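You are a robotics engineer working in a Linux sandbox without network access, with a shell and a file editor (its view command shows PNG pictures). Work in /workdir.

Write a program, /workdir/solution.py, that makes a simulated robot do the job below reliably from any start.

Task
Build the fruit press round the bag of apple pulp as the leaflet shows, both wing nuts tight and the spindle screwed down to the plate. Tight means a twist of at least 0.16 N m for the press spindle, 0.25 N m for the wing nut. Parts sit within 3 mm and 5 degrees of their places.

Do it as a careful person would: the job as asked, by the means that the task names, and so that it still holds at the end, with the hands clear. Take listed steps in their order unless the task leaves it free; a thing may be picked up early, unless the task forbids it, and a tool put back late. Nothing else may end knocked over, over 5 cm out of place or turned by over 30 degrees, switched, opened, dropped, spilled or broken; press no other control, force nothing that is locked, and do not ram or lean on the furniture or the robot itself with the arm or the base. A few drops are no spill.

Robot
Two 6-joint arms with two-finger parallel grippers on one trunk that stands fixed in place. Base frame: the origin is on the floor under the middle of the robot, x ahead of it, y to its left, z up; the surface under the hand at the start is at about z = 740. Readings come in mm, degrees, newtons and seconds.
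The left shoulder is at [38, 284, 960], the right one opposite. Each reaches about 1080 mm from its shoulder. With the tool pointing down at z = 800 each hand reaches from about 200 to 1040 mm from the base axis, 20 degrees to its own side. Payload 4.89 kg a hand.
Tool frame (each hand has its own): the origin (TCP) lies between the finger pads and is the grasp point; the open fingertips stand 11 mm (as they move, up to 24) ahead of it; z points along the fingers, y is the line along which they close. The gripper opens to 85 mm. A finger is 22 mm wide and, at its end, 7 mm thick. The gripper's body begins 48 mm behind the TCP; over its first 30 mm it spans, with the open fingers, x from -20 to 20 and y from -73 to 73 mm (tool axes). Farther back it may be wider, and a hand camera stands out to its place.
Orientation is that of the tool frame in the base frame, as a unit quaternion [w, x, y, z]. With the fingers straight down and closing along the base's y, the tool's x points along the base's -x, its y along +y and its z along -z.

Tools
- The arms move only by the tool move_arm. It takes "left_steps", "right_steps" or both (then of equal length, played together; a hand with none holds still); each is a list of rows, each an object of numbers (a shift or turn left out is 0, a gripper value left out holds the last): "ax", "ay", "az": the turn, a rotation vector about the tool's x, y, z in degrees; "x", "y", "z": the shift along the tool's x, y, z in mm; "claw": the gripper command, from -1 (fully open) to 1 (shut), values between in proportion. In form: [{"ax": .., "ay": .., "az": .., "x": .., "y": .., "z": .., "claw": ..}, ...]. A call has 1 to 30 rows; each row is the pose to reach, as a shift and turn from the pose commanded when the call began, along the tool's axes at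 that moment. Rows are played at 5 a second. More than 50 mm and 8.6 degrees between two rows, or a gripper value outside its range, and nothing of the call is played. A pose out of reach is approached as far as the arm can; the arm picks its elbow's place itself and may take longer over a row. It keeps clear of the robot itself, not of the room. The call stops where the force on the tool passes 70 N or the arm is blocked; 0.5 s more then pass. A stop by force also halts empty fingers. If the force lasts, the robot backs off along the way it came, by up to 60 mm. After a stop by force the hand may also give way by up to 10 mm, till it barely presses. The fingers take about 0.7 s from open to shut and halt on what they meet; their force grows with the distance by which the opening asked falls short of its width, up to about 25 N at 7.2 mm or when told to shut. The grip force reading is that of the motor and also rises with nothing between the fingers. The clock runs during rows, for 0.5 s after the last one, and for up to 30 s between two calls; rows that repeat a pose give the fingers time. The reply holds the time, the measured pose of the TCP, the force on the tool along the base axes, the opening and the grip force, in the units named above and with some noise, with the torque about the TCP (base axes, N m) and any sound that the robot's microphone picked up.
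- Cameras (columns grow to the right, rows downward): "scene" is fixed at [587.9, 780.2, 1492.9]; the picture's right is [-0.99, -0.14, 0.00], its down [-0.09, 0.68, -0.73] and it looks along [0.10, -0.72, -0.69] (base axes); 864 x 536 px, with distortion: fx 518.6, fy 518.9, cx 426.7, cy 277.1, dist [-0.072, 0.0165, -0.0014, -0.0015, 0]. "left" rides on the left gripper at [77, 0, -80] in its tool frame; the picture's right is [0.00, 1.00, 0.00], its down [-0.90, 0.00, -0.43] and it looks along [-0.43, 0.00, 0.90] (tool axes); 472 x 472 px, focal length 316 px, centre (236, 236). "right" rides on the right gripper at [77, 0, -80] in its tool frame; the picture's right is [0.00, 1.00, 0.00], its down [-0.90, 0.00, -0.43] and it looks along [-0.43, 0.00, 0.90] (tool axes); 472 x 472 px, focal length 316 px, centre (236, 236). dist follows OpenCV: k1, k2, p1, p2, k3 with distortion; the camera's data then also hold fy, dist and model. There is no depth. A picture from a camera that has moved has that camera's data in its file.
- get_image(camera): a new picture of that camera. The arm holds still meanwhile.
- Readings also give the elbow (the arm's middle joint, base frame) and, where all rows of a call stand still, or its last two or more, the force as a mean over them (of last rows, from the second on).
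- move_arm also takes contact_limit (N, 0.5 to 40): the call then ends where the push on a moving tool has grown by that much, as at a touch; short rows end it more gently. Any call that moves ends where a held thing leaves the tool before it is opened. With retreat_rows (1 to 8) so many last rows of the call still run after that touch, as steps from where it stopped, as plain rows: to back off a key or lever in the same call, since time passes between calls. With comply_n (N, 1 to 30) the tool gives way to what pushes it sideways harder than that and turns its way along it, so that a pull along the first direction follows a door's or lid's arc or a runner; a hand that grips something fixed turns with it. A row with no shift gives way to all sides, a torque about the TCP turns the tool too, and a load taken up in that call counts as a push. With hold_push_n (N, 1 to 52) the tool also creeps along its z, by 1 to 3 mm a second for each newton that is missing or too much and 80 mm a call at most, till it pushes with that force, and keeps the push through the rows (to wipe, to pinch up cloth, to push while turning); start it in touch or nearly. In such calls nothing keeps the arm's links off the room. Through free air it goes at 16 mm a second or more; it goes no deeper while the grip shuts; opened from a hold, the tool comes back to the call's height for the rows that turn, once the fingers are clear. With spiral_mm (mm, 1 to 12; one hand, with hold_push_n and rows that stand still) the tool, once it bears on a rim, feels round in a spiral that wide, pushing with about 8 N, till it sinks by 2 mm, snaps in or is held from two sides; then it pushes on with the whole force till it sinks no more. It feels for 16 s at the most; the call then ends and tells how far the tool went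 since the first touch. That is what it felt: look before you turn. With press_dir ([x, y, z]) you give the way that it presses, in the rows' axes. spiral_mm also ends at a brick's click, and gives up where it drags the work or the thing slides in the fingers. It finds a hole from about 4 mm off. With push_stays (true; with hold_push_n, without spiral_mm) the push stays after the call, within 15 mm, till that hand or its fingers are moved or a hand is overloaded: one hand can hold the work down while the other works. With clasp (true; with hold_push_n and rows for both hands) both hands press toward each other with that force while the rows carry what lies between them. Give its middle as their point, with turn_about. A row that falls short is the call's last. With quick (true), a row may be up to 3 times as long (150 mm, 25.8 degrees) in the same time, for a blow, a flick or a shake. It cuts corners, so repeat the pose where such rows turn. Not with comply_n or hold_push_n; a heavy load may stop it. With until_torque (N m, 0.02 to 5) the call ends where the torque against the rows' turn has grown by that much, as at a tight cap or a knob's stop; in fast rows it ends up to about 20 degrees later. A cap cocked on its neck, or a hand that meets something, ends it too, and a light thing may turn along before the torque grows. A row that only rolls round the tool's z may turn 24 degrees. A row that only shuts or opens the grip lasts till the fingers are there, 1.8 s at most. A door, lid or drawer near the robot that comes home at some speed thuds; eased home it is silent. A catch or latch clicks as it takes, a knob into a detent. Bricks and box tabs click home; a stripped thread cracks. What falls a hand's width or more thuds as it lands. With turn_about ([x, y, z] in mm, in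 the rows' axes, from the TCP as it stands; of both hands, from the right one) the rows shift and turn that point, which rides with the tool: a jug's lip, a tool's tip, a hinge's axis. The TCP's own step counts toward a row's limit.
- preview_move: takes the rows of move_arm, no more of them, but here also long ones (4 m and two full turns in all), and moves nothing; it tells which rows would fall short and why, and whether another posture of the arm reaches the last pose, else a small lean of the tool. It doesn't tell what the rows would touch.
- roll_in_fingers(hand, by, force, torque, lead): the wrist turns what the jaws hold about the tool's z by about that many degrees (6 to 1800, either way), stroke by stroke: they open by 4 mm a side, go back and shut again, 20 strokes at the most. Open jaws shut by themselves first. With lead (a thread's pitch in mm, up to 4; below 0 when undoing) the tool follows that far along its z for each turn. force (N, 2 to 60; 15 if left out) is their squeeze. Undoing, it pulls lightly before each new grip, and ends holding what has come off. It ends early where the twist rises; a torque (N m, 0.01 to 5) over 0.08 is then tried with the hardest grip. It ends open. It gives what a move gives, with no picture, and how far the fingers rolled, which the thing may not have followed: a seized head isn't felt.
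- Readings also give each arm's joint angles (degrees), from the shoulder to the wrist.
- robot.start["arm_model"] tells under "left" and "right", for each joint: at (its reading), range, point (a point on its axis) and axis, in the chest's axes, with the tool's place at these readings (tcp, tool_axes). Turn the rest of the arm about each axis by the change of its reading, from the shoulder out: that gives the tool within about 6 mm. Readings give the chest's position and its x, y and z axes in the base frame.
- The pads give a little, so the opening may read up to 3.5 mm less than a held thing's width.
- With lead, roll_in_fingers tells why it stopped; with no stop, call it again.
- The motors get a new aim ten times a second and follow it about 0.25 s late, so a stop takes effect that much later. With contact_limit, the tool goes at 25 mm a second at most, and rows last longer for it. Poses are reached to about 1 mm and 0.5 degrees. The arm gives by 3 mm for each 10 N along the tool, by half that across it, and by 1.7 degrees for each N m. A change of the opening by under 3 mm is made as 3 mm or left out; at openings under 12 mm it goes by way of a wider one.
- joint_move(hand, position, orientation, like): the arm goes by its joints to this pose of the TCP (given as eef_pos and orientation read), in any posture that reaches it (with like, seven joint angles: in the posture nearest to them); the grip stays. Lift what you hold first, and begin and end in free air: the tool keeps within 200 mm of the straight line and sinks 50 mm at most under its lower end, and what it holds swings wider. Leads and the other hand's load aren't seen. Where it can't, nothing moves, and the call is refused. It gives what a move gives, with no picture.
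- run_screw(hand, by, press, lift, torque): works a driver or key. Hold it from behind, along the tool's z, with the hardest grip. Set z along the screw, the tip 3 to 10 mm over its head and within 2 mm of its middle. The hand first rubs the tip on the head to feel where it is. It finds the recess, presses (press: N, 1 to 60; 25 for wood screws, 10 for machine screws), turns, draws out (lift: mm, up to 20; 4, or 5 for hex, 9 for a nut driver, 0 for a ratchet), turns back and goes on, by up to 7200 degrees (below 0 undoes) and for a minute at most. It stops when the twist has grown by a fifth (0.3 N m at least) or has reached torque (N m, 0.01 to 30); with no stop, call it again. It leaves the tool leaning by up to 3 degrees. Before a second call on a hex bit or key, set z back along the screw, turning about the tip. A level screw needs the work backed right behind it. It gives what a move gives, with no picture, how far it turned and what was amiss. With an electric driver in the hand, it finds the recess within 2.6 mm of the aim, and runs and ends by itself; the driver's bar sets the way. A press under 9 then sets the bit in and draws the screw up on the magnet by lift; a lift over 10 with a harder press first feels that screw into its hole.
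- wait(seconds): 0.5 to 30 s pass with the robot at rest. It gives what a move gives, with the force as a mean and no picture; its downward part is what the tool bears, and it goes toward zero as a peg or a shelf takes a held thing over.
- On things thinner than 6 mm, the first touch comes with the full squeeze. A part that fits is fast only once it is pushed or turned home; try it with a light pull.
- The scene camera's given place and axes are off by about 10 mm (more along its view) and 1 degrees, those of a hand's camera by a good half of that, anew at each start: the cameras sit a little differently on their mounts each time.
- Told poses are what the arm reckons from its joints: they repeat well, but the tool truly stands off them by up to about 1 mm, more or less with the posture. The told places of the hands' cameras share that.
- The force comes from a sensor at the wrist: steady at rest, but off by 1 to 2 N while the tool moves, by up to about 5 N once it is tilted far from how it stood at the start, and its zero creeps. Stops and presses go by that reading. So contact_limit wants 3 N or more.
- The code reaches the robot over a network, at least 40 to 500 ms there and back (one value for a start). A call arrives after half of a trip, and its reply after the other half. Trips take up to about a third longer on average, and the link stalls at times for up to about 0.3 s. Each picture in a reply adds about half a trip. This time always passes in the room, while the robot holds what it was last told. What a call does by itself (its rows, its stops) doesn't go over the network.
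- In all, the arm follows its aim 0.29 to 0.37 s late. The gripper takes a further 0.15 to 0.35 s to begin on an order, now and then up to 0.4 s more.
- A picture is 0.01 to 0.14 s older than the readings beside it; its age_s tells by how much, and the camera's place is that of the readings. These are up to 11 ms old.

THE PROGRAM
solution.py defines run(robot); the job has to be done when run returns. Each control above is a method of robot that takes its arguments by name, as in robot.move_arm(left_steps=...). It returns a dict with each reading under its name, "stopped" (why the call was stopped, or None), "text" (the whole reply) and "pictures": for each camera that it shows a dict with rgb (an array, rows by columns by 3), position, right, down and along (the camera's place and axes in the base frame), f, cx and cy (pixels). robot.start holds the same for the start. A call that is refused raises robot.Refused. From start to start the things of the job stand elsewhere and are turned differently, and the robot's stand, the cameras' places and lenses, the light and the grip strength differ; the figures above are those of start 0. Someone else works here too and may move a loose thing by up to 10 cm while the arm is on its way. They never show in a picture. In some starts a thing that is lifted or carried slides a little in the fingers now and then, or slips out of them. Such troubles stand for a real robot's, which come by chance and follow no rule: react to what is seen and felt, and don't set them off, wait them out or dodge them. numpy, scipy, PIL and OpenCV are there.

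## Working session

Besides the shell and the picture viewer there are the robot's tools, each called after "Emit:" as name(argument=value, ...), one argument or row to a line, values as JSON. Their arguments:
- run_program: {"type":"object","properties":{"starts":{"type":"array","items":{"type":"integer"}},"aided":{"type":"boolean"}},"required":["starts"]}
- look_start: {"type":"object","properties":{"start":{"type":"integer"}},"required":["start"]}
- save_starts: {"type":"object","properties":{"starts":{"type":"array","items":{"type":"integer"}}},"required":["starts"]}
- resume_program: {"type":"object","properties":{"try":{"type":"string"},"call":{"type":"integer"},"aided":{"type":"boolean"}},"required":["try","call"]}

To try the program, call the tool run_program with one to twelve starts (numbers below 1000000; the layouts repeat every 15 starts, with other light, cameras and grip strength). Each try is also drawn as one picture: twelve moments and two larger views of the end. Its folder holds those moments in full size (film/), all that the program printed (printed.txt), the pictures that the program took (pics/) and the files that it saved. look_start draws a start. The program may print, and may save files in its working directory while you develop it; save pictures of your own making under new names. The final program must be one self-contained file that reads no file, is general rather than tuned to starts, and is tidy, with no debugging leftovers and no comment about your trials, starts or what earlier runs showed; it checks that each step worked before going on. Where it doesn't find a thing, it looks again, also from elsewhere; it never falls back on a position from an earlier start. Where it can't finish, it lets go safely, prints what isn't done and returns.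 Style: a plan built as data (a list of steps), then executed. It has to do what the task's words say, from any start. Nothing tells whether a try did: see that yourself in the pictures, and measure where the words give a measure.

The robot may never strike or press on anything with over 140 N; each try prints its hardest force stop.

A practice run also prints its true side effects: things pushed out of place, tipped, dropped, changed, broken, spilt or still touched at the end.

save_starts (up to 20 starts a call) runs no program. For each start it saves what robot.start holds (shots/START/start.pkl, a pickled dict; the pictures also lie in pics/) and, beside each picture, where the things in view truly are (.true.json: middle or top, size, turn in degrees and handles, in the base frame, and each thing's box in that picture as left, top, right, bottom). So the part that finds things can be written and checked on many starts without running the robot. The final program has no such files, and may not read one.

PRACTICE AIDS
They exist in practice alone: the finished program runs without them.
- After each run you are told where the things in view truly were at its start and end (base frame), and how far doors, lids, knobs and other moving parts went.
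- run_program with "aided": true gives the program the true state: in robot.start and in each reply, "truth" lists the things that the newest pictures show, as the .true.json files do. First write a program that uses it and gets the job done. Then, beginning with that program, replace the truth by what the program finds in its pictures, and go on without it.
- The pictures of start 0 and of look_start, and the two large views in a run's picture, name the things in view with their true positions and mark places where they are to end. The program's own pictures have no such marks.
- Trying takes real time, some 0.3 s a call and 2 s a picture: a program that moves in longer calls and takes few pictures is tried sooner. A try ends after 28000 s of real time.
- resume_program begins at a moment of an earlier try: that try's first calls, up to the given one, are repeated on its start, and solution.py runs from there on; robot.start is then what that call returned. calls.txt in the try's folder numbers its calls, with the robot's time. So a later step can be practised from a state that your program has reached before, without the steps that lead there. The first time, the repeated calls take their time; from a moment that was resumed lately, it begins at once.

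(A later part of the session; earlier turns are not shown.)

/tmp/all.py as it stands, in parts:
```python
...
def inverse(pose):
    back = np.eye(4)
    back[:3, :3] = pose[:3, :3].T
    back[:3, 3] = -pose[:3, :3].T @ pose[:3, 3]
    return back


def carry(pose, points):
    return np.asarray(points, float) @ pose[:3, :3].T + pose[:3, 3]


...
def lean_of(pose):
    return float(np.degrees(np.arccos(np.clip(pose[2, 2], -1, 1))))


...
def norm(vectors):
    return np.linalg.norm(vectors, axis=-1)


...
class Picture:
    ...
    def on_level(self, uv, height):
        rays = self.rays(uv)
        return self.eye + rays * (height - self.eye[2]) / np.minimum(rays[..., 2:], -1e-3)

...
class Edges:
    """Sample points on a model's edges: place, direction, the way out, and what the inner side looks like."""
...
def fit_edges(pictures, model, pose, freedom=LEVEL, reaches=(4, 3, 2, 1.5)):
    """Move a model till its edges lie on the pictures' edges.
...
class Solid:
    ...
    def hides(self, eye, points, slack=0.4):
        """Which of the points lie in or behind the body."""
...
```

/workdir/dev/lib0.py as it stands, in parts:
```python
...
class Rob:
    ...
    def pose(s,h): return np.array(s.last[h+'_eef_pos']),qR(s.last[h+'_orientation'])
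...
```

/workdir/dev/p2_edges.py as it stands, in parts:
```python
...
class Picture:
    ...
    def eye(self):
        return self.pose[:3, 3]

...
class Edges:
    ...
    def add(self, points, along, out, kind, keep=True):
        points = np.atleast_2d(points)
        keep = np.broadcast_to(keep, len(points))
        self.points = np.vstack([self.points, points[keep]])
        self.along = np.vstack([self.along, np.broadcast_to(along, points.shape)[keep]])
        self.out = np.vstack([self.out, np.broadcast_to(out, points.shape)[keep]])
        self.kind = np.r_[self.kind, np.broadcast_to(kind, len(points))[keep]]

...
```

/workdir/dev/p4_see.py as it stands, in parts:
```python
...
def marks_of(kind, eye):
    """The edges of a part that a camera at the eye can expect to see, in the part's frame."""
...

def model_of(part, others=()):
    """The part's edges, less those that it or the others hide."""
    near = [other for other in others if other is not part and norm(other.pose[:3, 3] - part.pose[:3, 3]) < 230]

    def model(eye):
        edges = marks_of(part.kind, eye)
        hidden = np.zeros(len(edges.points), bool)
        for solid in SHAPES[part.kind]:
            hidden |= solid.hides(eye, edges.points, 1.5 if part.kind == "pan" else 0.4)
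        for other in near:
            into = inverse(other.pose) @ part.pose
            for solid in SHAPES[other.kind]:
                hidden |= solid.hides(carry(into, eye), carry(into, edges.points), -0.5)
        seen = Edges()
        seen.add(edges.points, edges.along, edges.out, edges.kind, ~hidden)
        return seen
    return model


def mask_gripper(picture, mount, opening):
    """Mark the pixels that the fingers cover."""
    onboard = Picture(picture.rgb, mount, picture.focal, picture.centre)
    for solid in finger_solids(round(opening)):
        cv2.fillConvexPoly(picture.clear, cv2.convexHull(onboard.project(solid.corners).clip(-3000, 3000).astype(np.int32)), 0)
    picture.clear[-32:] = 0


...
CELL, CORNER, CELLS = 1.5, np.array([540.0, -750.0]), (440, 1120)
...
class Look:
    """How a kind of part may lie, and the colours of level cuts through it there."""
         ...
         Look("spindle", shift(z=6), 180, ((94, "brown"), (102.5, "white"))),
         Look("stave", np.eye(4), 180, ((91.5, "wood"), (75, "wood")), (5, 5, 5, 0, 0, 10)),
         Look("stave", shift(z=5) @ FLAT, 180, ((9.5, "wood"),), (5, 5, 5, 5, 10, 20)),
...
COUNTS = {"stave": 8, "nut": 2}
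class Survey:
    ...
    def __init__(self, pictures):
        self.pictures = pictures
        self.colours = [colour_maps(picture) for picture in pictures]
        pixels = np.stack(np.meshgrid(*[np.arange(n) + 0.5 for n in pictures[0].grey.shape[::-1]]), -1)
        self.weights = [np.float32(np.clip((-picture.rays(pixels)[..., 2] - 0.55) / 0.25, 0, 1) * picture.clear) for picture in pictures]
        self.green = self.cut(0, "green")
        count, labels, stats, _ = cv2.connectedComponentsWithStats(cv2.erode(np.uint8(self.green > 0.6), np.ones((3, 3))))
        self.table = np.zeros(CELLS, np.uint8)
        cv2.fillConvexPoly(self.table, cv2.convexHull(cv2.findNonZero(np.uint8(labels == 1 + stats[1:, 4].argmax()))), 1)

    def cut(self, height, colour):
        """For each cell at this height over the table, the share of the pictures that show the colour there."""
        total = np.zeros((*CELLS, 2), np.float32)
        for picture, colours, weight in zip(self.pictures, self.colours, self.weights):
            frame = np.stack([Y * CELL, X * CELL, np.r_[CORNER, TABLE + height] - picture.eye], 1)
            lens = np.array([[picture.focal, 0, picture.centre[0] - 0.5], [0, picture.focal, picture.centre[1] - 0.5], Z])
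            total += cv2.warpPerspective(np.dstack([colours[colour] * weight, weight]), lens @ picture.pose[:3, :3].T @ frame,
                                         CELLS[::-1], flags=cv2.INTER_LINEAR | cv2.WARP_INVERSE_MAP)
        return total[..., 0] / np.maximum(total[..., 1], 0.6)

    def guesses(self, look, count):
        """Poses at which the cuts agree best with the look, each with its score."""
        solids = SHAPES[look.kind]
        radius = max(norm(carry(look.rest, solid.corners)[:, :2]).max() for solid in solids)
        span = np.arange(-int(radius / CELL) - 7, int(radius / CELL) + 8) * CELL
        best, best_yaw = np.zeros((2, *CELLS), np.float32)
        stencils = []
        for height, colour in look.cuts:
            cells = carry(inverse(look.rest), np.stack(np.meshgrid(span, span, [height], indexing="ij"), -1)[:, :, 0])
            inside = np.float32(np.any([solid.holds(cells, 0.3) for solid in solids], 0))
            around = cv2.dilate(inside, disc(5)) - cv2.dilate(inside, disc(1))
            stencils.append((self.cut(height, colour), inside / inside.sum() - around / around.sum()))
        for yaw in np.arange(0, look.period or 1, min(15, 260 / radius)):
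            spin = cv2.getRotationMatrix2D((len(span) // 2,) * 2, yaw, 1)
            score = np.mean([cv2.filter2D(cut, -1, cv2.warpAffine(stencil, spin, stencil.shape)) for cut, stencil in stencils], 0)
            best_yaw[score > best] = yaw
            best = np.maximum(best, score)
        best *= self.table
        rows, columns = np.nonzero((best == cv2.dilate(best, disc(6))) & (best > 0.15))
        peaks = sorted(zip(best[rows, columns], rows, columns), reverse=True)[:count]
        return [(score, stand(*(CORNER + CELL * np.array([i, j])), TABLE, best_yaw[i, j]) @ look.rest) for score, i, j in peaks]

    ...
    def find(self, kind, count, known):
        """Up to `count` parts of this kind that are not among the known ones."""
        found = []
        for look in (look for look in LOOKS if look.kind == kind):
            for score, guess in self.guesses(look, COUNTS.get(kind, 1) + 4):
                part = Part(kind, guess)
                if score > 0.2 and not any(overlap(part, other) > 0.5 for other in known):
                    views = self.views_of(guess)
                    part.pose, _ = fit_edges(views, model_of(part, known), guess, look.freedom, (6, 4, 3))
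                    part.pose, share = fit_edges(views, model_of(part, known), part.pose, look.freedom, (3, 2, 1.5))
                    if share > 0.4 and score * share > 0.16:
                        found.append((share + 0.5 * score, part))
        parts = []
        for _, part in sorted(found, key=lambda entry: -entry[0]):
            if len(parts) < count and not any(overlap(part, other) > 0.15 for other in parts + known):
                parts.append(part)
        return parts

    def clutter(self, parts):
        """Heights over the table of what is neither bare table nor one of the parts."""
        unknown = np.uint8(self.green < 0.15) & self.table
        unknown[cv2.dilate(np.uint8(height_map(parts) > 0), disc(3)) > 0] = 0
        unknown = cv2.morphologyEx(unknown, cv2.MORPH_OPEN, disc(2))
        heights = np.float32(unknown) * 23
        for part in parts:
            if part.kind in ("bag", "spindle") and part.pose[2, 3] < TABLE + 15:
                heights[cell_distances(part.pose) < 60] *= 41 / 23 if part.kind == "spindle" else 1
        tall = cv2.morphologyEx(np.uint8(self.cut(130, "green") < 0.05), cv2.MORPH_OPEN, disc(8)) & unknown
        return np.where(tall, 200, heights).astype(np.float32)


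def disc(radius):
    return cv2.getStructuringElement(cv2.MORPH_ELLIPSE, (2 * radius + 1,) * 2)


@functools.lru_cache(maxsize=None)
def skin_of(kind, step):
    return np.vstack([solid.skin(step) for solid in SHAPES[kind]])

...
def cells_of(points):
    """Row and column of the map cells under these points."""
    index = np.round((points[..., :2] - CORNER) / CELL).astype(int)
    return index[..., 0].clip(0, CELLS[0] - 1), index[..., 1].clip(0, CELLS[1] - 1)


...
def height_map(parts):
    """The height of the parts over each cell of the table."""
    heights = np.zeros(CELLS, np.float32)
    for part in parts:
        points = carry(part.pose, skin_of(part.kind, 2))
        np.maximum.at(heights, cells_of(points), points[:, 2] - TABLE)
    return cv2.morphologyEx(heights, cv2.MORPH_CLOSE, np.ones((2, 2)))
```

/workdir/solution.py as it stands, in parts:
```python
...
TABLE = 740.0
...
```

```bash
cd /workdir/dev; cat lib.py sv.py lay.py x_arm.py x_vis.py e12.py t_find.py; ls ../runs ../shots
```

```text
import sys,os,pickle,glob,time
sys.path.insert(0,'/workdir/dev')
_src=''.join(open(f).read() for f in sorted(glob.glob('/workdir/dev/p[0-9]_*.py')))
open('/tmp/all.py','w').write(_src)
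exec(compile(_src,'/tmp/all.py','exec'))
exec(open('/workdir/dev/x_vis.py').read())
from sv import shots,true_things
NAMES={'press pan':'pan','stave':'stave','muslin pulp bag':'bag','steel hoop':'hoop','pressing plate':'plate','cross beam':'beam','wing nut':'nut','press spindle':'spindle'}
def true_pose(t):
    k=NAMES[t['name']]; c=t['centre']
    if k=='stave' and t['tilt']>45: return k,shift(*c)@turn(Z*t['yaw'])@turn(X*90)@shift(z=-46)
    P=stand(c[0],c[1],t['foot_top_z'][0],t['yaw'])
    return k,(P@shift(0,10.3,0) if k=='pan' else P)
def overlay(p,pts,scale=3,pad=25,dots=True,size=None):
    uv=p.project(pts); lo=np.maximum(uv.min(0)-pad,0).astype(int); hi=np.minimum(uv.max(0)+pad,472).astype(int)
    if size: scale=size/max(hi-lo)
    im=cv2.resize(p.rgb[lo[1]:hi[1],lo[0]:hi[0],::-1].clip(0,255).astype(np.uint8),None,fx=scale,fy=scale,interpolation=cv2.INTER_CUBIC)
    if dots:
        for q in (uv-lo)*scale: cv2.circle(im,(int(q[0]),int(q[1])),1,(255,0,0),-1)
    return im
def sheet(ims,cols,out='/tmp/a.png'):
    h=max(i.shape[0] for i in ims); w=max(i.shape[1] for i in ims); W=np.zeros(((len(ims)+cols-1)//cols*h,cols*w,3),np.uint8)
    for k,i in enumerate(ims): W[k//cols*h:k//cols*h+i.shape[0],k%cols*w:k%cols*w+i.shape[1]]=i
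    cv2.imwrite(out,W)
np.set_printoptions(precision=2,suppress=True,linewidth=170)
def survey_pics(s,idx=None):
    MM=pickle.load(open('/workdir/dev/mounts.pkl','rb')); S=shots(s); out=[]
    for h in HANDS:
        P=[pic(d,MM[s,h]) for i,d in enumerate(S[h]) if idx is None or i in idx[h]]; t=table_tint(P)
        for p in P: p.tint=t; mask_gripper(p,MM[s,h],85)
        out+=P
    return out,[true_pose(t) for t in true_things(S)]
def mid(k,P): return carry(P,[0,0,46 if k=='stave' else 0])
import sys,glob,pickle,json
sys.path.insert(0,'/workdir/dev')
def shots(s):
    d=glob.glob(f'/workdir/runs/0[12][09]_start{s}/left00.pkl')[0][:-10]
    return {h:[pickle.load(open(f'{d}{h}{i:02d}.pkl','rb')) for i in range(12)] for h in ('left','right')}
def true_things(S):
    T={}
    for h in S:
        for d in S[h]:
            for t in [t for t in d['truth'] or [] if t['name'] in ('press pan','stave','muslin pulp bag','steel hoop','pressing plate','cross beam','wing nut','press spindle')]: T[(t['name'],tuple(t['centre']))]=t
    return list(T.values())
import json,glob,numpy as np
def layout(s):
    T={}
    for f in glob.glob(f'/workdir/shots/{s}/pics/*.true.json'):
        d=json.load(open(f)); d=d if isinstance(d,list) else d.get('things',d)
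        for t in d: T[(t['name'],tuple(t['centre']))]=t
    return list(T.values())
if __name__=='__main__':
    for s in range(15):
        L=layout(s); o=[]
        for t in sorted(L,key=lambda t:t['name']):
            c=t['centre']; n=t['name'].split()[-1]; dl=np.hypot(c[0]-60,c[1]-420); dr=np.hypot(c[0]-60,c[1]+420)
            if n=='stave' and c[2]>780 and min(dl,dr)<890: continue
            o.append(f"{n}({c[0]:.0f},{c[1]:.0f}{',z%d'%c[2] if n=='stave' else ''}|{t['yaw']:.0f}|{'L' if dl<dr else 'R'}{min(dl,dr):.0f})")
        print(s,len(L),' '.join(o))
import pickle
LOG=open('log.txt','w')
def log(*a):
    print(*[np.round(x,2).tolist() if isinstance(x,np.ndarray) else x for x in a],file=LOG); LOG.flush()
class XArm:
    def __init__(s,robot,h):
        s.r=robot; s.h=h; s.take(robot.start); s.cmd=s.now.copy()
    def take(s,r):
        s.reply=r; h=s.h; q=r[h+'_orientation']; s.now=shift(*r[h+'_eef_pos']); s.now[:3,:3]=Rotation.from_quat([*q[1:],q[0]]).as_matrix()
        s.F=np.array(r.get(h+'_mean force',r[h+'_force'])); s.M=np.array(r[h+'_wrist_torque']); s.w=r[h+'_opening']; s.stopped=r.get('stopped')
        for l in r['text'].split('\n'):
            if not l.startswith(('left_','right_','t:','chest','left joints','right joints')) and 'force on the tool changed' not in l: log('   TEXT',l)
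    def play(s,poses,claw=None,**k):
        while poses:
            n=min(30,len(poses))
            for i in range(n):
                if gap(s.cmd,poses[i])[1]>175: n=i; break
            rows=[]
            for T in poses[:n]:
                D=inverse(s.cmd)@T; row=dict(zip(['x','y','z','ax','ay','az'],[round(float(v),3) for v in np.r_[D[:3,3],rotvec(D)]]))
                if claw is not None: row['claw']=float(np.clip(1-2*claw/85,-1,1))
                rows.append(row)
            s.take(s.r.move_arm(**{s.h+'_steps':rows},**k))
            if s.stopped or 'hold_push_n' in k: s.cmd=s.now.copy(); return
            s.cmd=poses[n-1]; poses=poses[n:]
    def line(s,T,step=25,**k): s.play(between(s.cmd,T,step),**k)
    def up(s,dz,step=25,**k): s.line(shift(z=dz)@s.cmd,step,**k)
    def glide(s,T,**k):
        a,b=solve_arm(s.h,s.cmd)[0],joints_for(s.h,T); assert b is not None,solve_arm(s.h,T)
        P=[arm_shape(s.h,a+(b-a)*u)[0] for u in np.linspace(0,1,200)]; out=[]; last=s.cmd
        for i,p in enumerate(P[:-1]):
            d,an=gap(last,P[i+1])
            if d>45 or an>8.2: out.append(p); last=p
        s.play(out+[T,T],**k)
    def grip(s,w): s.play([s.cmd],claw=w)
    def wait(s): s.take(s.r.wait(seconds=0.5))
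    def err(s,T): return np.r_[s.now[:3,3]-T[:3,3],rotvec(s.now@inverse(T))]
    def settle(s,T,n=2):
        for i in range(n):
            s.wait(); e=s.err(T)
            if i==0: e0=e
            if norm(e[:2])<.5 and abs(e[2])<1 and norm(e[3:])<.5: break
            s.play([s.cmd@inverse(s.now)@T]*2)
        log('   settle',e0,s.err(T)); s.cmd=T
    def st(s,tag): log(tag,'t',s.reply['t'],s.now[:3,3],'F',s.F,'M',s.M,'w',s.w,'STOP' if s.stopped else '')
    def shot(s,name):
        r=s.r.get_image(camera=s.h); d=dict(r['pictures'][s.h]); d['reply']={k:v for k,v in s.reply.items() if k!='pictures'}; d['truth']=r.get('truth'); pickle.dump(d,open(name+'.pkl','wb')); return r.get('truth')
def truth(robot,name,near=None):
    for cam in ('right','scene','left'):
        T=[t for t in robot.get_image(camera=cam)['truth'] if name in t['name']]
        if T: break
    if near is not None: T=sorted(T,key=lambda t:norm(np.array(t['centre'][:2])-near[:2]))[:1]
    for t in T: log('   TRUTH',{k:v for k,v in t.items() if k not in('box','size')})
    return T
def told(d):
    T=np.eye(4); R=np.stack([d['right'],d['down'],d['along']],1); U,_,V=np.linalg.svd(R); T[:3,:3]=U@V; T[:3,3]=d['position']; return T
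def pic(d,mount): return Picture(d['rgb'],told(d)@inverse(CAMERA_MOUNT)@mount,d['f'],(d['cx'],d['cy']))
def e6(mount):
    D=inverse(CAMERA_MOUNT)@mount; return np.r_[D[:3,3],rotvec(D)]
def survey_poses(hand):
    poses=[]
    for radius,yaw,tilt,ys in ((0,0,5,(690,470,250,30)),(790,75,0,(60,260,480,700)),(885,150,12,(700,480,260,60))):
        for y in ys:
            x=60+np.sqrt(radius**2-(y-420)**2) if radius else 660
            sw=np.degrees(np.arctan2(y-420,x-60)) if radius else 0
            P=shift(x,y,1060)@turn(Z*sw)@turn(-Y*tilt)@pointing(yaw)
            poses.append(MIRROR[hand]@P@MIRROR[hand])
    return poses
def run(robot):
    A={h:XArm(robot,h) for h in HANDS}
    park={h:MIRROR[h]@shift(520,560,1080)@pointing(0)@MIRROR[h] for h in HANDS}
    A['right'].glide(park['right'])
    for h in HANDS:
        for i,P in enumerate(survey_poses(h)):
            A[h].glide(P); A[h].st(f'{h}{i}'); log(A[h].err(P)); A[h].shot(f'{h}{i:02d}')
        if h=='left': A[h].glide(park[h])
    pickle.dump(robot.start,open('start.pkl','wb'))
import sys; sys.path.insert(0,'/workdir/dev')
from lib import *
cv2.setNumThreads(1)
idx=None
if os.environ.get('SUB'): idx=eval(os.environ['SUB'])
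for s in map(int,sys.argv[1:]):
    P,TT=survey_pics(s,idx); t=time.time(); V=Survey(P); known=[]; o=[]; E=[]
    for kind in ('pan','hoop','plate','bag','beam','spindle','stave','nut'):
        f=V.find(kind,COUNTS.get(kind,1),known); known+=f
        if len(f)<COUNTS.get(kind,1): o.append(f'MISSING {kind}')
        for p in f:
            T=min((T for k,T in TT if k==kind),key=lambda T:norm(mid(kind,T)-mid(kind,p.pose))); d=mid(kind,p.pose)-mid(kind,T)
            a=0 if kind in('hoop','plate') else wrap(yaw_of(p.pose)-yaw_of(T),360 if kind=='pan' else 180)
            E.append((kind+('L' if lean_of(T)>45 else ''),np.r_[d,a]))
            if norm(d)>2.5 or abs(a)>3: o.append(f'{kind}{d}{a:.1f}')
            if lean_of(T)>45: o.append(f'lying up={p.pose[2,:3]}')
    pickle.dump(([(p.kind,p.pose) for p in known],V.clutter(known),V.table,E),open(f'/tmp/found{s}.pkl','wb'))
    print(s,f'{time.time()-t:.0f}s',*o,flush=True)
../runs:
002_start2
003_start0
004_start0
005_start0
006_start10
007_start0
008_start0
009_start0
010_start0
010_start15
011_start0
011_start15
012_start15
013_start15
014_start15
015_start15
016_start15
017_start15
018_start15
019_start0
019_start1
019_start2
019_start3
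019_start4
019_start5
019_start6
019_start7
020_start10
020_start11
020_start12
020_start13
020_start14
020_start8
020_start9

../shots:
0
1
10
11
12
13
14
2
3
4
5
6
7
8
9
```

View /workdir/start0/pics/000_scene.png

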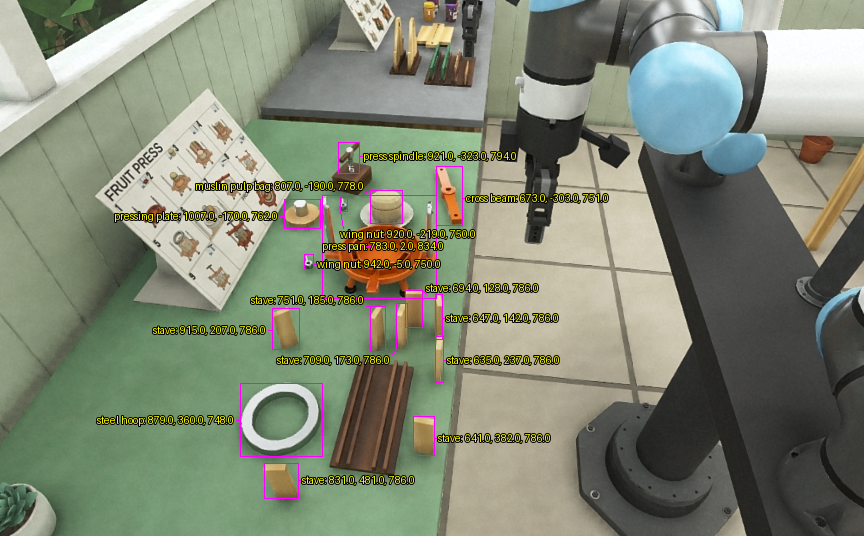

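```bash
cd /workdir/dev; export OMP_NUM_THREADS=1; python lay.py; ls /tmp/found*.pkl; cat t_maps.py
```

```text
0 16 beam(673,-303|106|R624) bag(807,-190|6|R782) pan(783,2|-178|L835) spindle(921,-323|-105|R866) plate(1007,-170|-87|R979) hoop(879,360|-180|L821) nut(920,-219|-73|R883) nut(942,-5|121|R975)
1 16 beam(648,-142|77|R650) bag(781,-185|-9|R758) pan(849,59|-60|L868) spindle(985,-351|-79|R928) plate(958,-160|-80|R935) stave(831,251,z745|-100|L789) stave(948,280,z786|140|L899) hoop(977,418|-39|L917) nut(732,-391|5|R673) nut(914,-293|81|R863)
2 16 beam(763,-336|-145|R708) bag(815,-96|-2|R822) pan(866,133|-27|L856) spindle(1048,-154|-91|R1023) plate(944,-83|-89|R946) stave(810,460,z750|-114|L751) stave(970,307,z786|146|L917) stave(883,457,z745|-116|L824) hoop(993,510|171|L937) nut(648,-143|-123|R650) nut(681,-65|28|R715)
3 16 beam(819,-382|-96|R760) bag(808,-137|-12|R800) pan(776,102|-64|L783) spindle(1009,-288|-105|R958) plate(1018,-172|10|R990) stave(951,121,z786|90|L940) hoop(944,454|-16|L885) nut(752,-296|-96|R703) nut(645,-253|112|R608)
4 16 beam(736,-400|-73|R676) bag(822,-162|9|R804) pan(901,65|92|L913) spindle(869,-374|-80|R810) plate(973,-224|25|R934) stave(653,244,z745|-59|L619) hoop(936,464|88|L877) nut(768,83|76|L784) nut(686,-14|-107|R746)
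5 16 beam(678,-299|-88|R630) bag(819,-182|0|R795) pan(815,38|-87|L846) spindle(992,-284|-91|R942) plate(961,-178|97|R933) stave(992,37,z786|81|L1008) hoop(947,253|92|L903) nut(808,-294|-121|R759) nut(667,25|67|L724)
6 16 beam(657,-340|-87|R602) bag(780,-265|-1|R736) pan(700,-23|-77|R753) spindle(901,-304|-94|R849) plate(976,34|18|L994) stave(867,22,z786|-114|L900) stave(1014,196,z786|100|L980) hoop(1010,314|116|L956) nut(1057,-370|-6|R998) nut(782,-376|10|R723)
7 16 beam(679,-328|-94|R626) bag(827,-189|9|R801) pan(910,67|106|L920) spindle(869,-341|-74|R813) plate(1026,-265|150|R978) hoop(964,319|-2|L910) nut(748,-67|-115|R773) nut(952,-145|-46|R933)
8 16 beam(660,-379|-81|R601) bag(787,-318|3|R734) pan(839,-27|91|R873) spindle(912,-427|-104|R852) plate(942,-226|-51|R903) stave(922,190,z786|108|L892) hoop(942,294|83|L891) nut(770,-477|-106|R712) nut(1043,-425|171|R983)
9 16 beam(751,-250|-42|R712) bag(768,25|19|L811) pan(877,238|-178|L837) spindle(951,-103|-74|R946) plate(916,20|-90|L945) stave(764,270,z745|-115|L720) stave(671,330,z745|-31|L618) hoop(926,439|-172|L866) nut(644,-35|23|R699) nut(881,-193|-91|R852)
10 16 beam(788,-172|-90|R769) bag(909,-72|10|R918) pan(918,164|109|L895) spindle(871,-267|-116|R825) plate(716,62|-83|L747) stave(892,445,z745|99|L832) hoop(940,540|140|L888) nut(983,-197|-114|R950) nut(717,-62|81|R748)
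11 16 beam(670,-200|-77|R648) bag(796,-120|5|R795) pan(799,128|80|L795) spindle(1030,-226|-103|R989) plate(975,-91|-114|R972) hoop(1066,403|101|L1006) nut(968,-348|94|R911) nut(894,-302|150|R842)
12 16 beam(645,-232|96|R614) bag(840,-79|0|R851) pan(907,105|-3|L904) spindle(901,-211|-64|R867) plate(764,-235|108|R728) hoop(973,533|-22|L920) nut(1030,-166|-153|R1003) nut(739,-91|-107|R755)
13 16 beam(666,-379|-91|R607) bag(777,-249|6|R737) pan(815,-24|-89|R853) spindle(892,-387|-81|R833) plate(918,-262|5|R872) stave(919,125,z786|-102|L908) hoop(884,279|180|L836) nut(799,-363|-33|R741) nut(759,-435|161|R699)
14 16 beam(678,-189|-101|R660) bag(805,-85|0|R817) pan(890,124|-83|L881) spindle(918,-212|-91|R883) plate(1030,-158|-62|R1005) hoop(937,393|99|L877) nut(804,-220|178|R770) nut(837,-275|53|R790)
/tmp/found0.pkl
/tmp/found1.pkl
/tmp/found10.pkl
/tmp/found11.pkl
/tmp/found12.pkl
/tmp/found13.pkl
/tmp/found14.pkl
/tmp/found2.pkl
/tmp/found3.pkl
/tmp/found4.pkl
/tmp/found5.pkl
/tmp/found6.pkl
/tmp/found7.pkl
/tmp/found8.pkl
/tmp/found9.pkl
import sys; sys.path.insert(0,'/workdir/dev')
from lib import *
ims=[]; EE={}
for s in range(15):
    K,C,T,E=pickle.load(open(f'/tmp/found{s}.pkl','rb')); H=height_map([Part(*k) for k in K])
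    for k,e in E: EE.setdefault(k,[]).append(e)
    im=np.uint8(np.dstack([np.where(C>0,120+C*.6,0),T*70+np.where(H>0,100,0),np.where(H>0,100+H*.8,0)]).clip(0,255)); im=cv2.resize(im,None,fx=.47,fy=.47,interpolation=cv2.INTER_AREA); cv2.putText(im,str(s),(5,20),0,.6,(255,255,255)); ims.append(im)
sheet(ims,3)
for k,e in EE.items(): print(k,np.mean(e,0),np.std(e,0))
```

```bash
cd /workdir/dev; export OMP_NUM_THREADS=1; python t_maps.py
```

```text
pan [ 0.25  0.53  0.   -0.06] [0.62 1.   0.   0.24]
hoop [0.01 0.4  0.   0.  ] [0.78 1.16 0.   0.  ]
plate [0.09 0.23 0.   0.  ] [0.62 0.87 0.   0.  ]
bag [-0.05  0.47  1.31 -0.02] [0.74 0.85 0.82 2.5 ]
beam [ 0.04  0.07  0.   -0.03] [0.49 0.92 0.   0.25]
spindle [-0.19  0.42  0.   -0.07] [0.61 0.83 0.   0.2 ]
stave [ 0.31  0.46 -0.25 -0.06] [0.67 0.98 0.73 1.18]
nut [-0.02  0.22  0.   -0.05] [0.6  0.88 0.   0.52]
staveL [ 0.03 -0.37  0.01 -0.32] [0.48 0.77 0.78 0.22]
```

View /tmp/a.png

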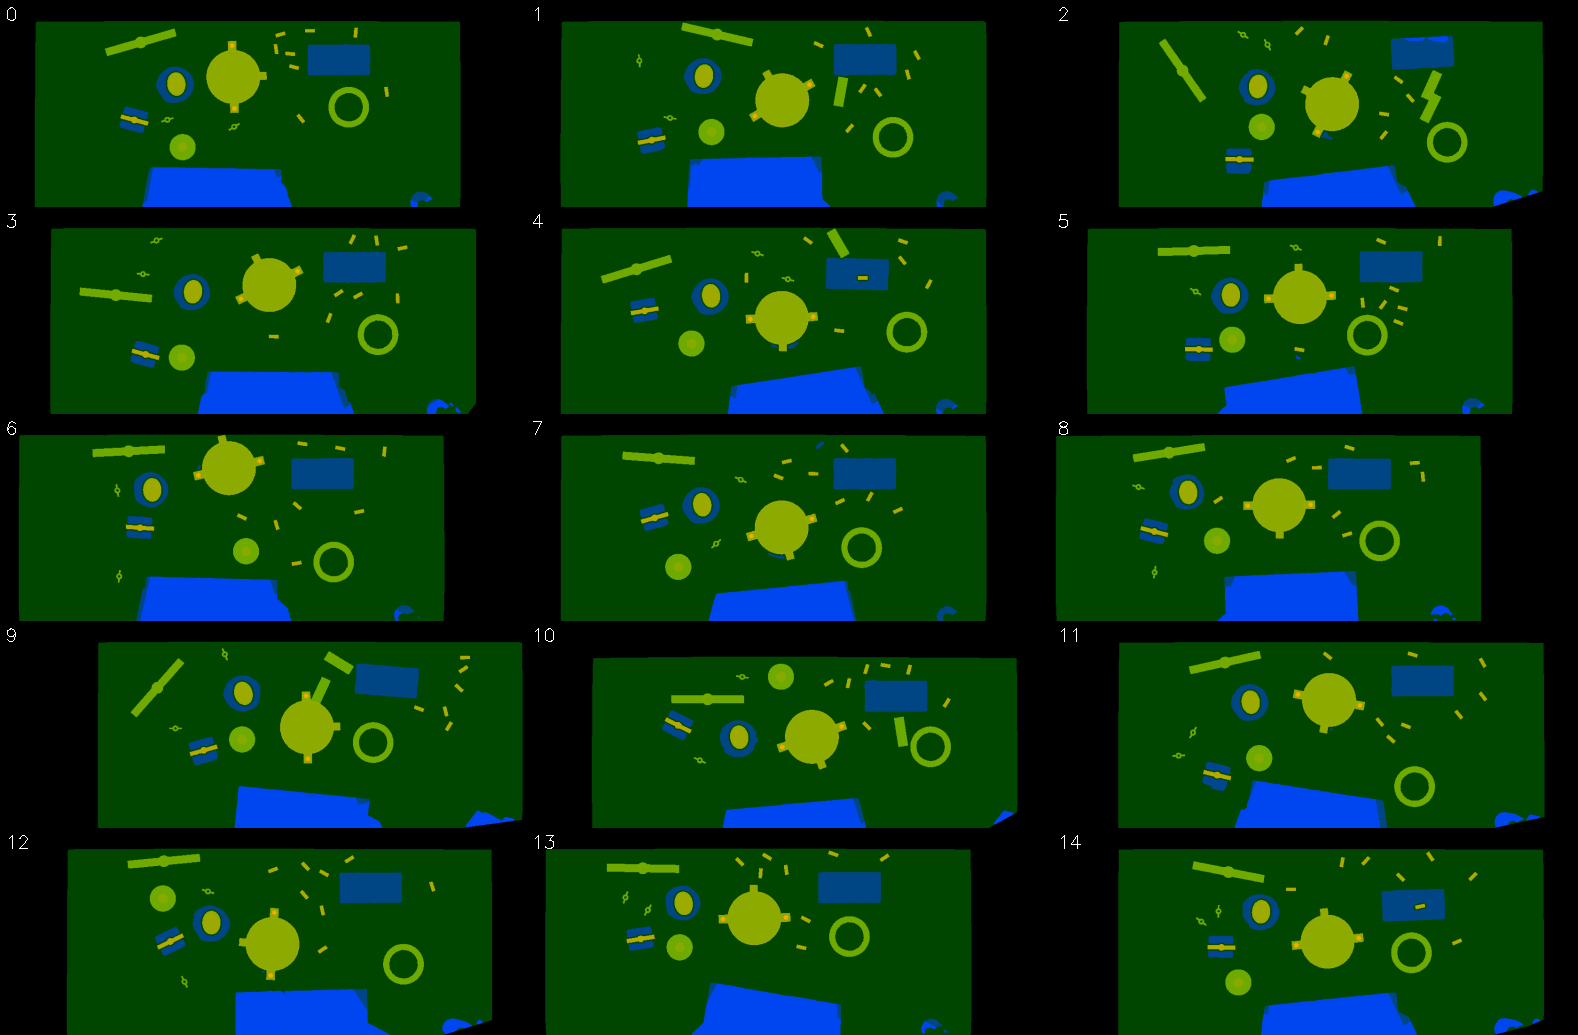

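```bash
cd /workdir/dev; export OMP_NUM_THREADS=1; cp p4_see.py /tmp/p4_old.py; python - <<'E'
s=open('p4_see.py').read()
a=s.index('def model_of('); b=s.index('def mask_gripper')
s=s[:a]+'''def model_of(group, others=(), frame=None):
    """The edges of parts that move as one, less those that they or the others hide.

    They are given in `frame`, or else in the frame of the first part.
    """
    frame = group[0].pose if frame is None else frame
    near = [other for other in others if other not in group and norm(other.pose[:3, 3] - frame[:3, 3]) < 260]
    places = {part: inverse(frame) @ part.pose for part in [*group, *near]}

    def model(eye):
        edges = Edges()
        for part in group:
            place = places[part]
            marks = marks_of(part.kind, carry(inverse(place), eye))
            shown = np.arange(len(marks.points))
            for other, other_place in places.items():
                slack = -0.5 if other not in group else 1.5 if other.kind == "pan" else 0.4
                points, lens = carry(inverse(other_place) @ place, marks.points), carry(inverse(other_place), eye)
                for solid in SHAPES[other.kind]:
                    shown = shown[~solid.hides(lens, points[shown], slack)]
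            edges.add(carry(place, marks.points[shown]), marks.along[shown] @ place[:3, :3].T, marks.out[shown] @ place[:3, :3].T, marks.kind[shown])
        return edges
    return model


'''+s[b:]
s=s.replace('model_of(part, known)','model_of([part], known)')
s=s.replace('''        cv2.fillConvexPoly(self.table, cv2.convexHull(cv2.findNonZero(np.uint8(labels == 1 + stats[1:, 4].argmax()))), 1)
''','''        cv2.fillConvexPoly(self.table, cv2.convexHull(cv2.findNonZero(np.uint8(labels == 1 + stats[1:, 4].argmax()))), 1)
        for picture, weight in zip(pictures, self.weights):
            weight *= self.table[cells_of(picture.on_level(pixels, TABLE))]
''')
s=s.replace('count, labels, stats, _ = cv2.conn','_, labels, stats, _ = cv2.conn')
s=s.replace('''                    part.pose, _ = fit_edges(views, model_of([part], known), guess, look.freedom, (6, 4, 3))
                    part.pose, share = fit_edges(views, model_of([part], known), part.pose, look.freedom, (3, 2, 1.5))
''','''                    part.pose, _ = fit_edges(views, model_of([part], known), guess, look.freedom, (6, 4, 3))
                    part.pose, share = fit_edges(views, model_of([part], known), part.pose, look.freedom, (3, 2, 1.5))
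''')
a=s.index('    def clutter('); b=s.index('def disc(')
s=s[:a]+'''    def clutter(self, parts):
        """Heights over the table of what is neither bare table nor one of the parts."""
        unknown = np.uint8(self.green < 0.15) & self.table
        for part in parts:
            if part.kind != "spindle" or lean_of(part.pose) > 20:
                unknown[cv2.dilate(np.uint8(height_map([part]) > 0), disc(8 if part.kind == "pan" else 3)) > 0] = 0
        unknown = np.uint8(ndimage.binary_fill_holes(cv2.morphologyEx(unknown, cv2.MORPH_OPEN, disc(3))))
        count, labels, stats, _ = cv2.connectedComponentsWithStats(unknown)
        white, depth = self.cut(15, "white"), cv2.distanceTransform(unknown, cv2.DIST_L2, 3) * CELL
        heights = np.zeros(CELLS, np.float32)
        for label in range(1, count):
            cells, area = labels == label, stats[label, 4] * CELL ** 2
            if area > 30000 or stats[label, 1] + stats[label, 3] > CELLS[0] - 10:
                heights[cells] = np.minimum(25 + 1.5 * depth[cells], 300)
            else:
                heights[cells] = 23 if area > 14000 or white[cells].mean() > 0.4 else 41
        return heights


'''+s[b:]
s=s.replace("best *= self.table\n","best *= self.table & (self.cut(130, \"green\") > 0.02)\n") if False else s
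open('p4_see.py','w').write(s)
E
(python t_find.py 0 1 2 3 4 5 6 7 > /tmp/o1 & python t_find.py 8 9 10 11 12 13 14 > /tmp/o2; wait); cat /tmp/o1 /tmp/o2; python t_maps.py
```

```text
0 17s
1 17s lying up=[ 0.    1.   -0.01]
2 15s bag[-1.48  1.26  3.06]-3.8 lying up=[-0.05  1.   -0.  ] lying up=[ 0.38  0.93 -0.01] stave[-0.63 -1.15 -0.14]4.1 stave[-0.8  -0.65  1.37]-3.2 stave[-1.24 -0.7  -0.3 ]-5.1
3 15s bag[0.16 0.9  1.94]5.3
4 15s lying up=[-0.02  1.   -0.  ]
5 17s
6 16s
7 15s MISSING stave
8 16s
9 15s MISSING stave lying up=[-0.04  1.    0.  ] lying up=[-0.01  1.   -0.01]
10 15s lying up=[-0.  1. -0.] stave[-4.44  2.72 -2.55]-20.9
11 15s bag[0.79 2.03 1.49]1.5 stave[ 1.32  2.17 -0.52]1.6
12 15s hoop[-0.52  2.6   0.  ]0.0 plate[-1.25  2.55  0.  ]0.0 beam[-1.15  2.92  0.  ]-0.5 spindle[-1.    2.52  0.  ]0.2 stave[ 0.52  2.31 -1.67]0.6 nut[-1.5   2.42  0.  ]-1.1 nut[1.43 2.63 0.  ]-0.4
13 17s
14 17s bag[0.14 0.21 1.31]-3.8
pan [ 0.25  0.53  0.   -0.06] [0.62 1.   0.   0.24]
hoop [0.01 0.4  0.   0.  ] [0.78 1.16 0.   0.  ]
plate [0.09 0.23 0.   0.  ] [0.62 0.87 0.   0.  ]
bag [-0.05  0.47  1.31 -0.02] [0.74 0.85 0.82 2.5 ]
beam [ 0.04  0.07  0.   -0.03] [0.49 0.92 0.   0.25]
spindle [-0.19  0.42  0.   -0.07] [0.61 0.83 0.   0.2 ]
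stave [ 0.27  0.49 -0.28 -0.25] [0.8  1.   0.75 2.3 ]
nut [-0.02  0.22  0.   -0.05] [0.6  0.88 0.   0.52]
staveL [ 0.03 -0.37  0.02 -0.32] [0.48 0.77 0.78 0.22]
```

View /tmp/a.png

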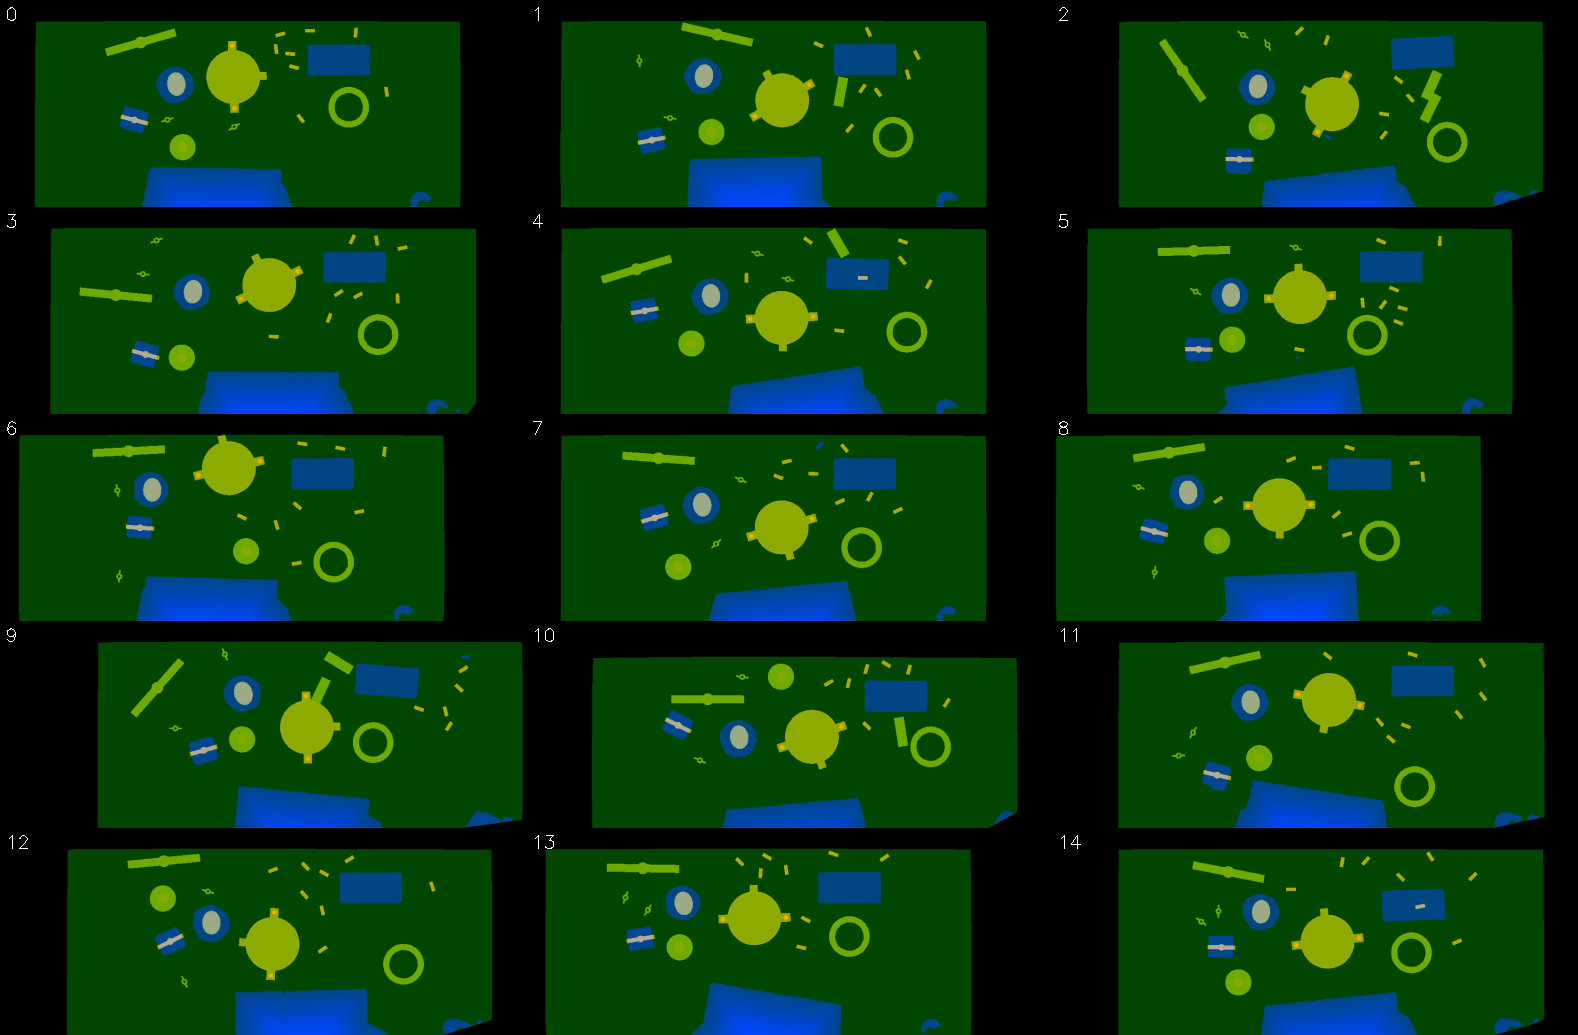

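```bash
cd /workdir/dev; export OMP_NUM_THREADS=1; python - <<'E'
s=open('p4_see.py').read()
s=s.replace('''        for picture, weight in zip(pictures, self.weights):
            weight *= self.table[cells_of(picture.on_level(pixels, TABLE))]
''','')
s=s.replace('''Look("stave", np.eye(4), 180, ((91.5, "wood"), (75, "wood")), (5, 5, 5, 0, 0, 10)),''','''Look("stave", np.eye(4), 180, ((91.5, "wood"), (75, "wood"), (2, "wood")), (5, 5, 5, 0, 0, 10)),''')
s=s.replace("best *= self.table\n","best *= self.table\n        best[self.tall] = 0\n")
s=s.replace('''
    def cut(self, height''','''        self.tall = cv2.dilate(cv2.morphologyEx(np.uint8(self.green < 0.15) & self.table, cv2.MORPH_OPEN, np.ones((60, 150))), disc(4)) > 0

    def cut(self, height''') if False else s.replace("        best[self.tall] = 0\n","")
s=s.replace("COUNTS.get(kind, 1) + 4)","2 * COUNTS.get(kind, 1) + 3)")
open('p4_see.py','w').write(s)
E
(python t_find.py 0 1 2 3 4 5 6 7 > /tmp/o1 & python t_find.py 8 9 10 11 12 13 14 > /tmp/o2; wait); cat /tmp/o1 /tmp/o2; python t_maps.py | grep stave
```

```text
0 18s
1 17s lying up=[ 0.    1.   -0.01]
2 17s bag[-1.48  1.26  3.06]-3.8 lying up=[-0.05  1.   -0.  ] lying up=[ 0.38  0.93 -0.01] stave[-0.8  -0.65  1.37]-3.2 stave[-0.63 -1.15 -0.14]4.1 stave[-1.24 -0.7  -0.3 ]-5.1
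3 16s bag[0.16 0.9  1.94]5.3
4 17s lying up=[-0.02  1.   -0.  ]
5 17s
6 17s
7 18s
8 17s
9 16s lying up=[-0.04  1.    0.  ] lying up=[-0.01  1.   -0.01]
10 18s lying up=[-0.  1. -0.]
11 16s bag[0.79 2.03 1.49]1.5 stave[ 1.32  2.17 -0.52]1.6
12 17s hoop[-0.52  2.6   0.  ]0.0 plate[-1.25  2.55  0.  ]0.0 beam[-1.15  2.92  0.  ]-0.5 spindle[-1.    2.52  0.  ]0.2 stave[ 0.52  2.3  -1.67]0.6 nut[-1.5   2.42  0.  ]-1.1 nut[1.43 2.63 0.  ]-0.4
13 17s
14 18s bag[0.14 0.21 1.31]-3.8
stave [ 0.31  0.46 -0.25 -0.05] [0.66 0.98 0.73 1.18]
staveL [ 0.03 -0.37  0.02 -0.32] [0.48 0.77 0.78 0.22]
```

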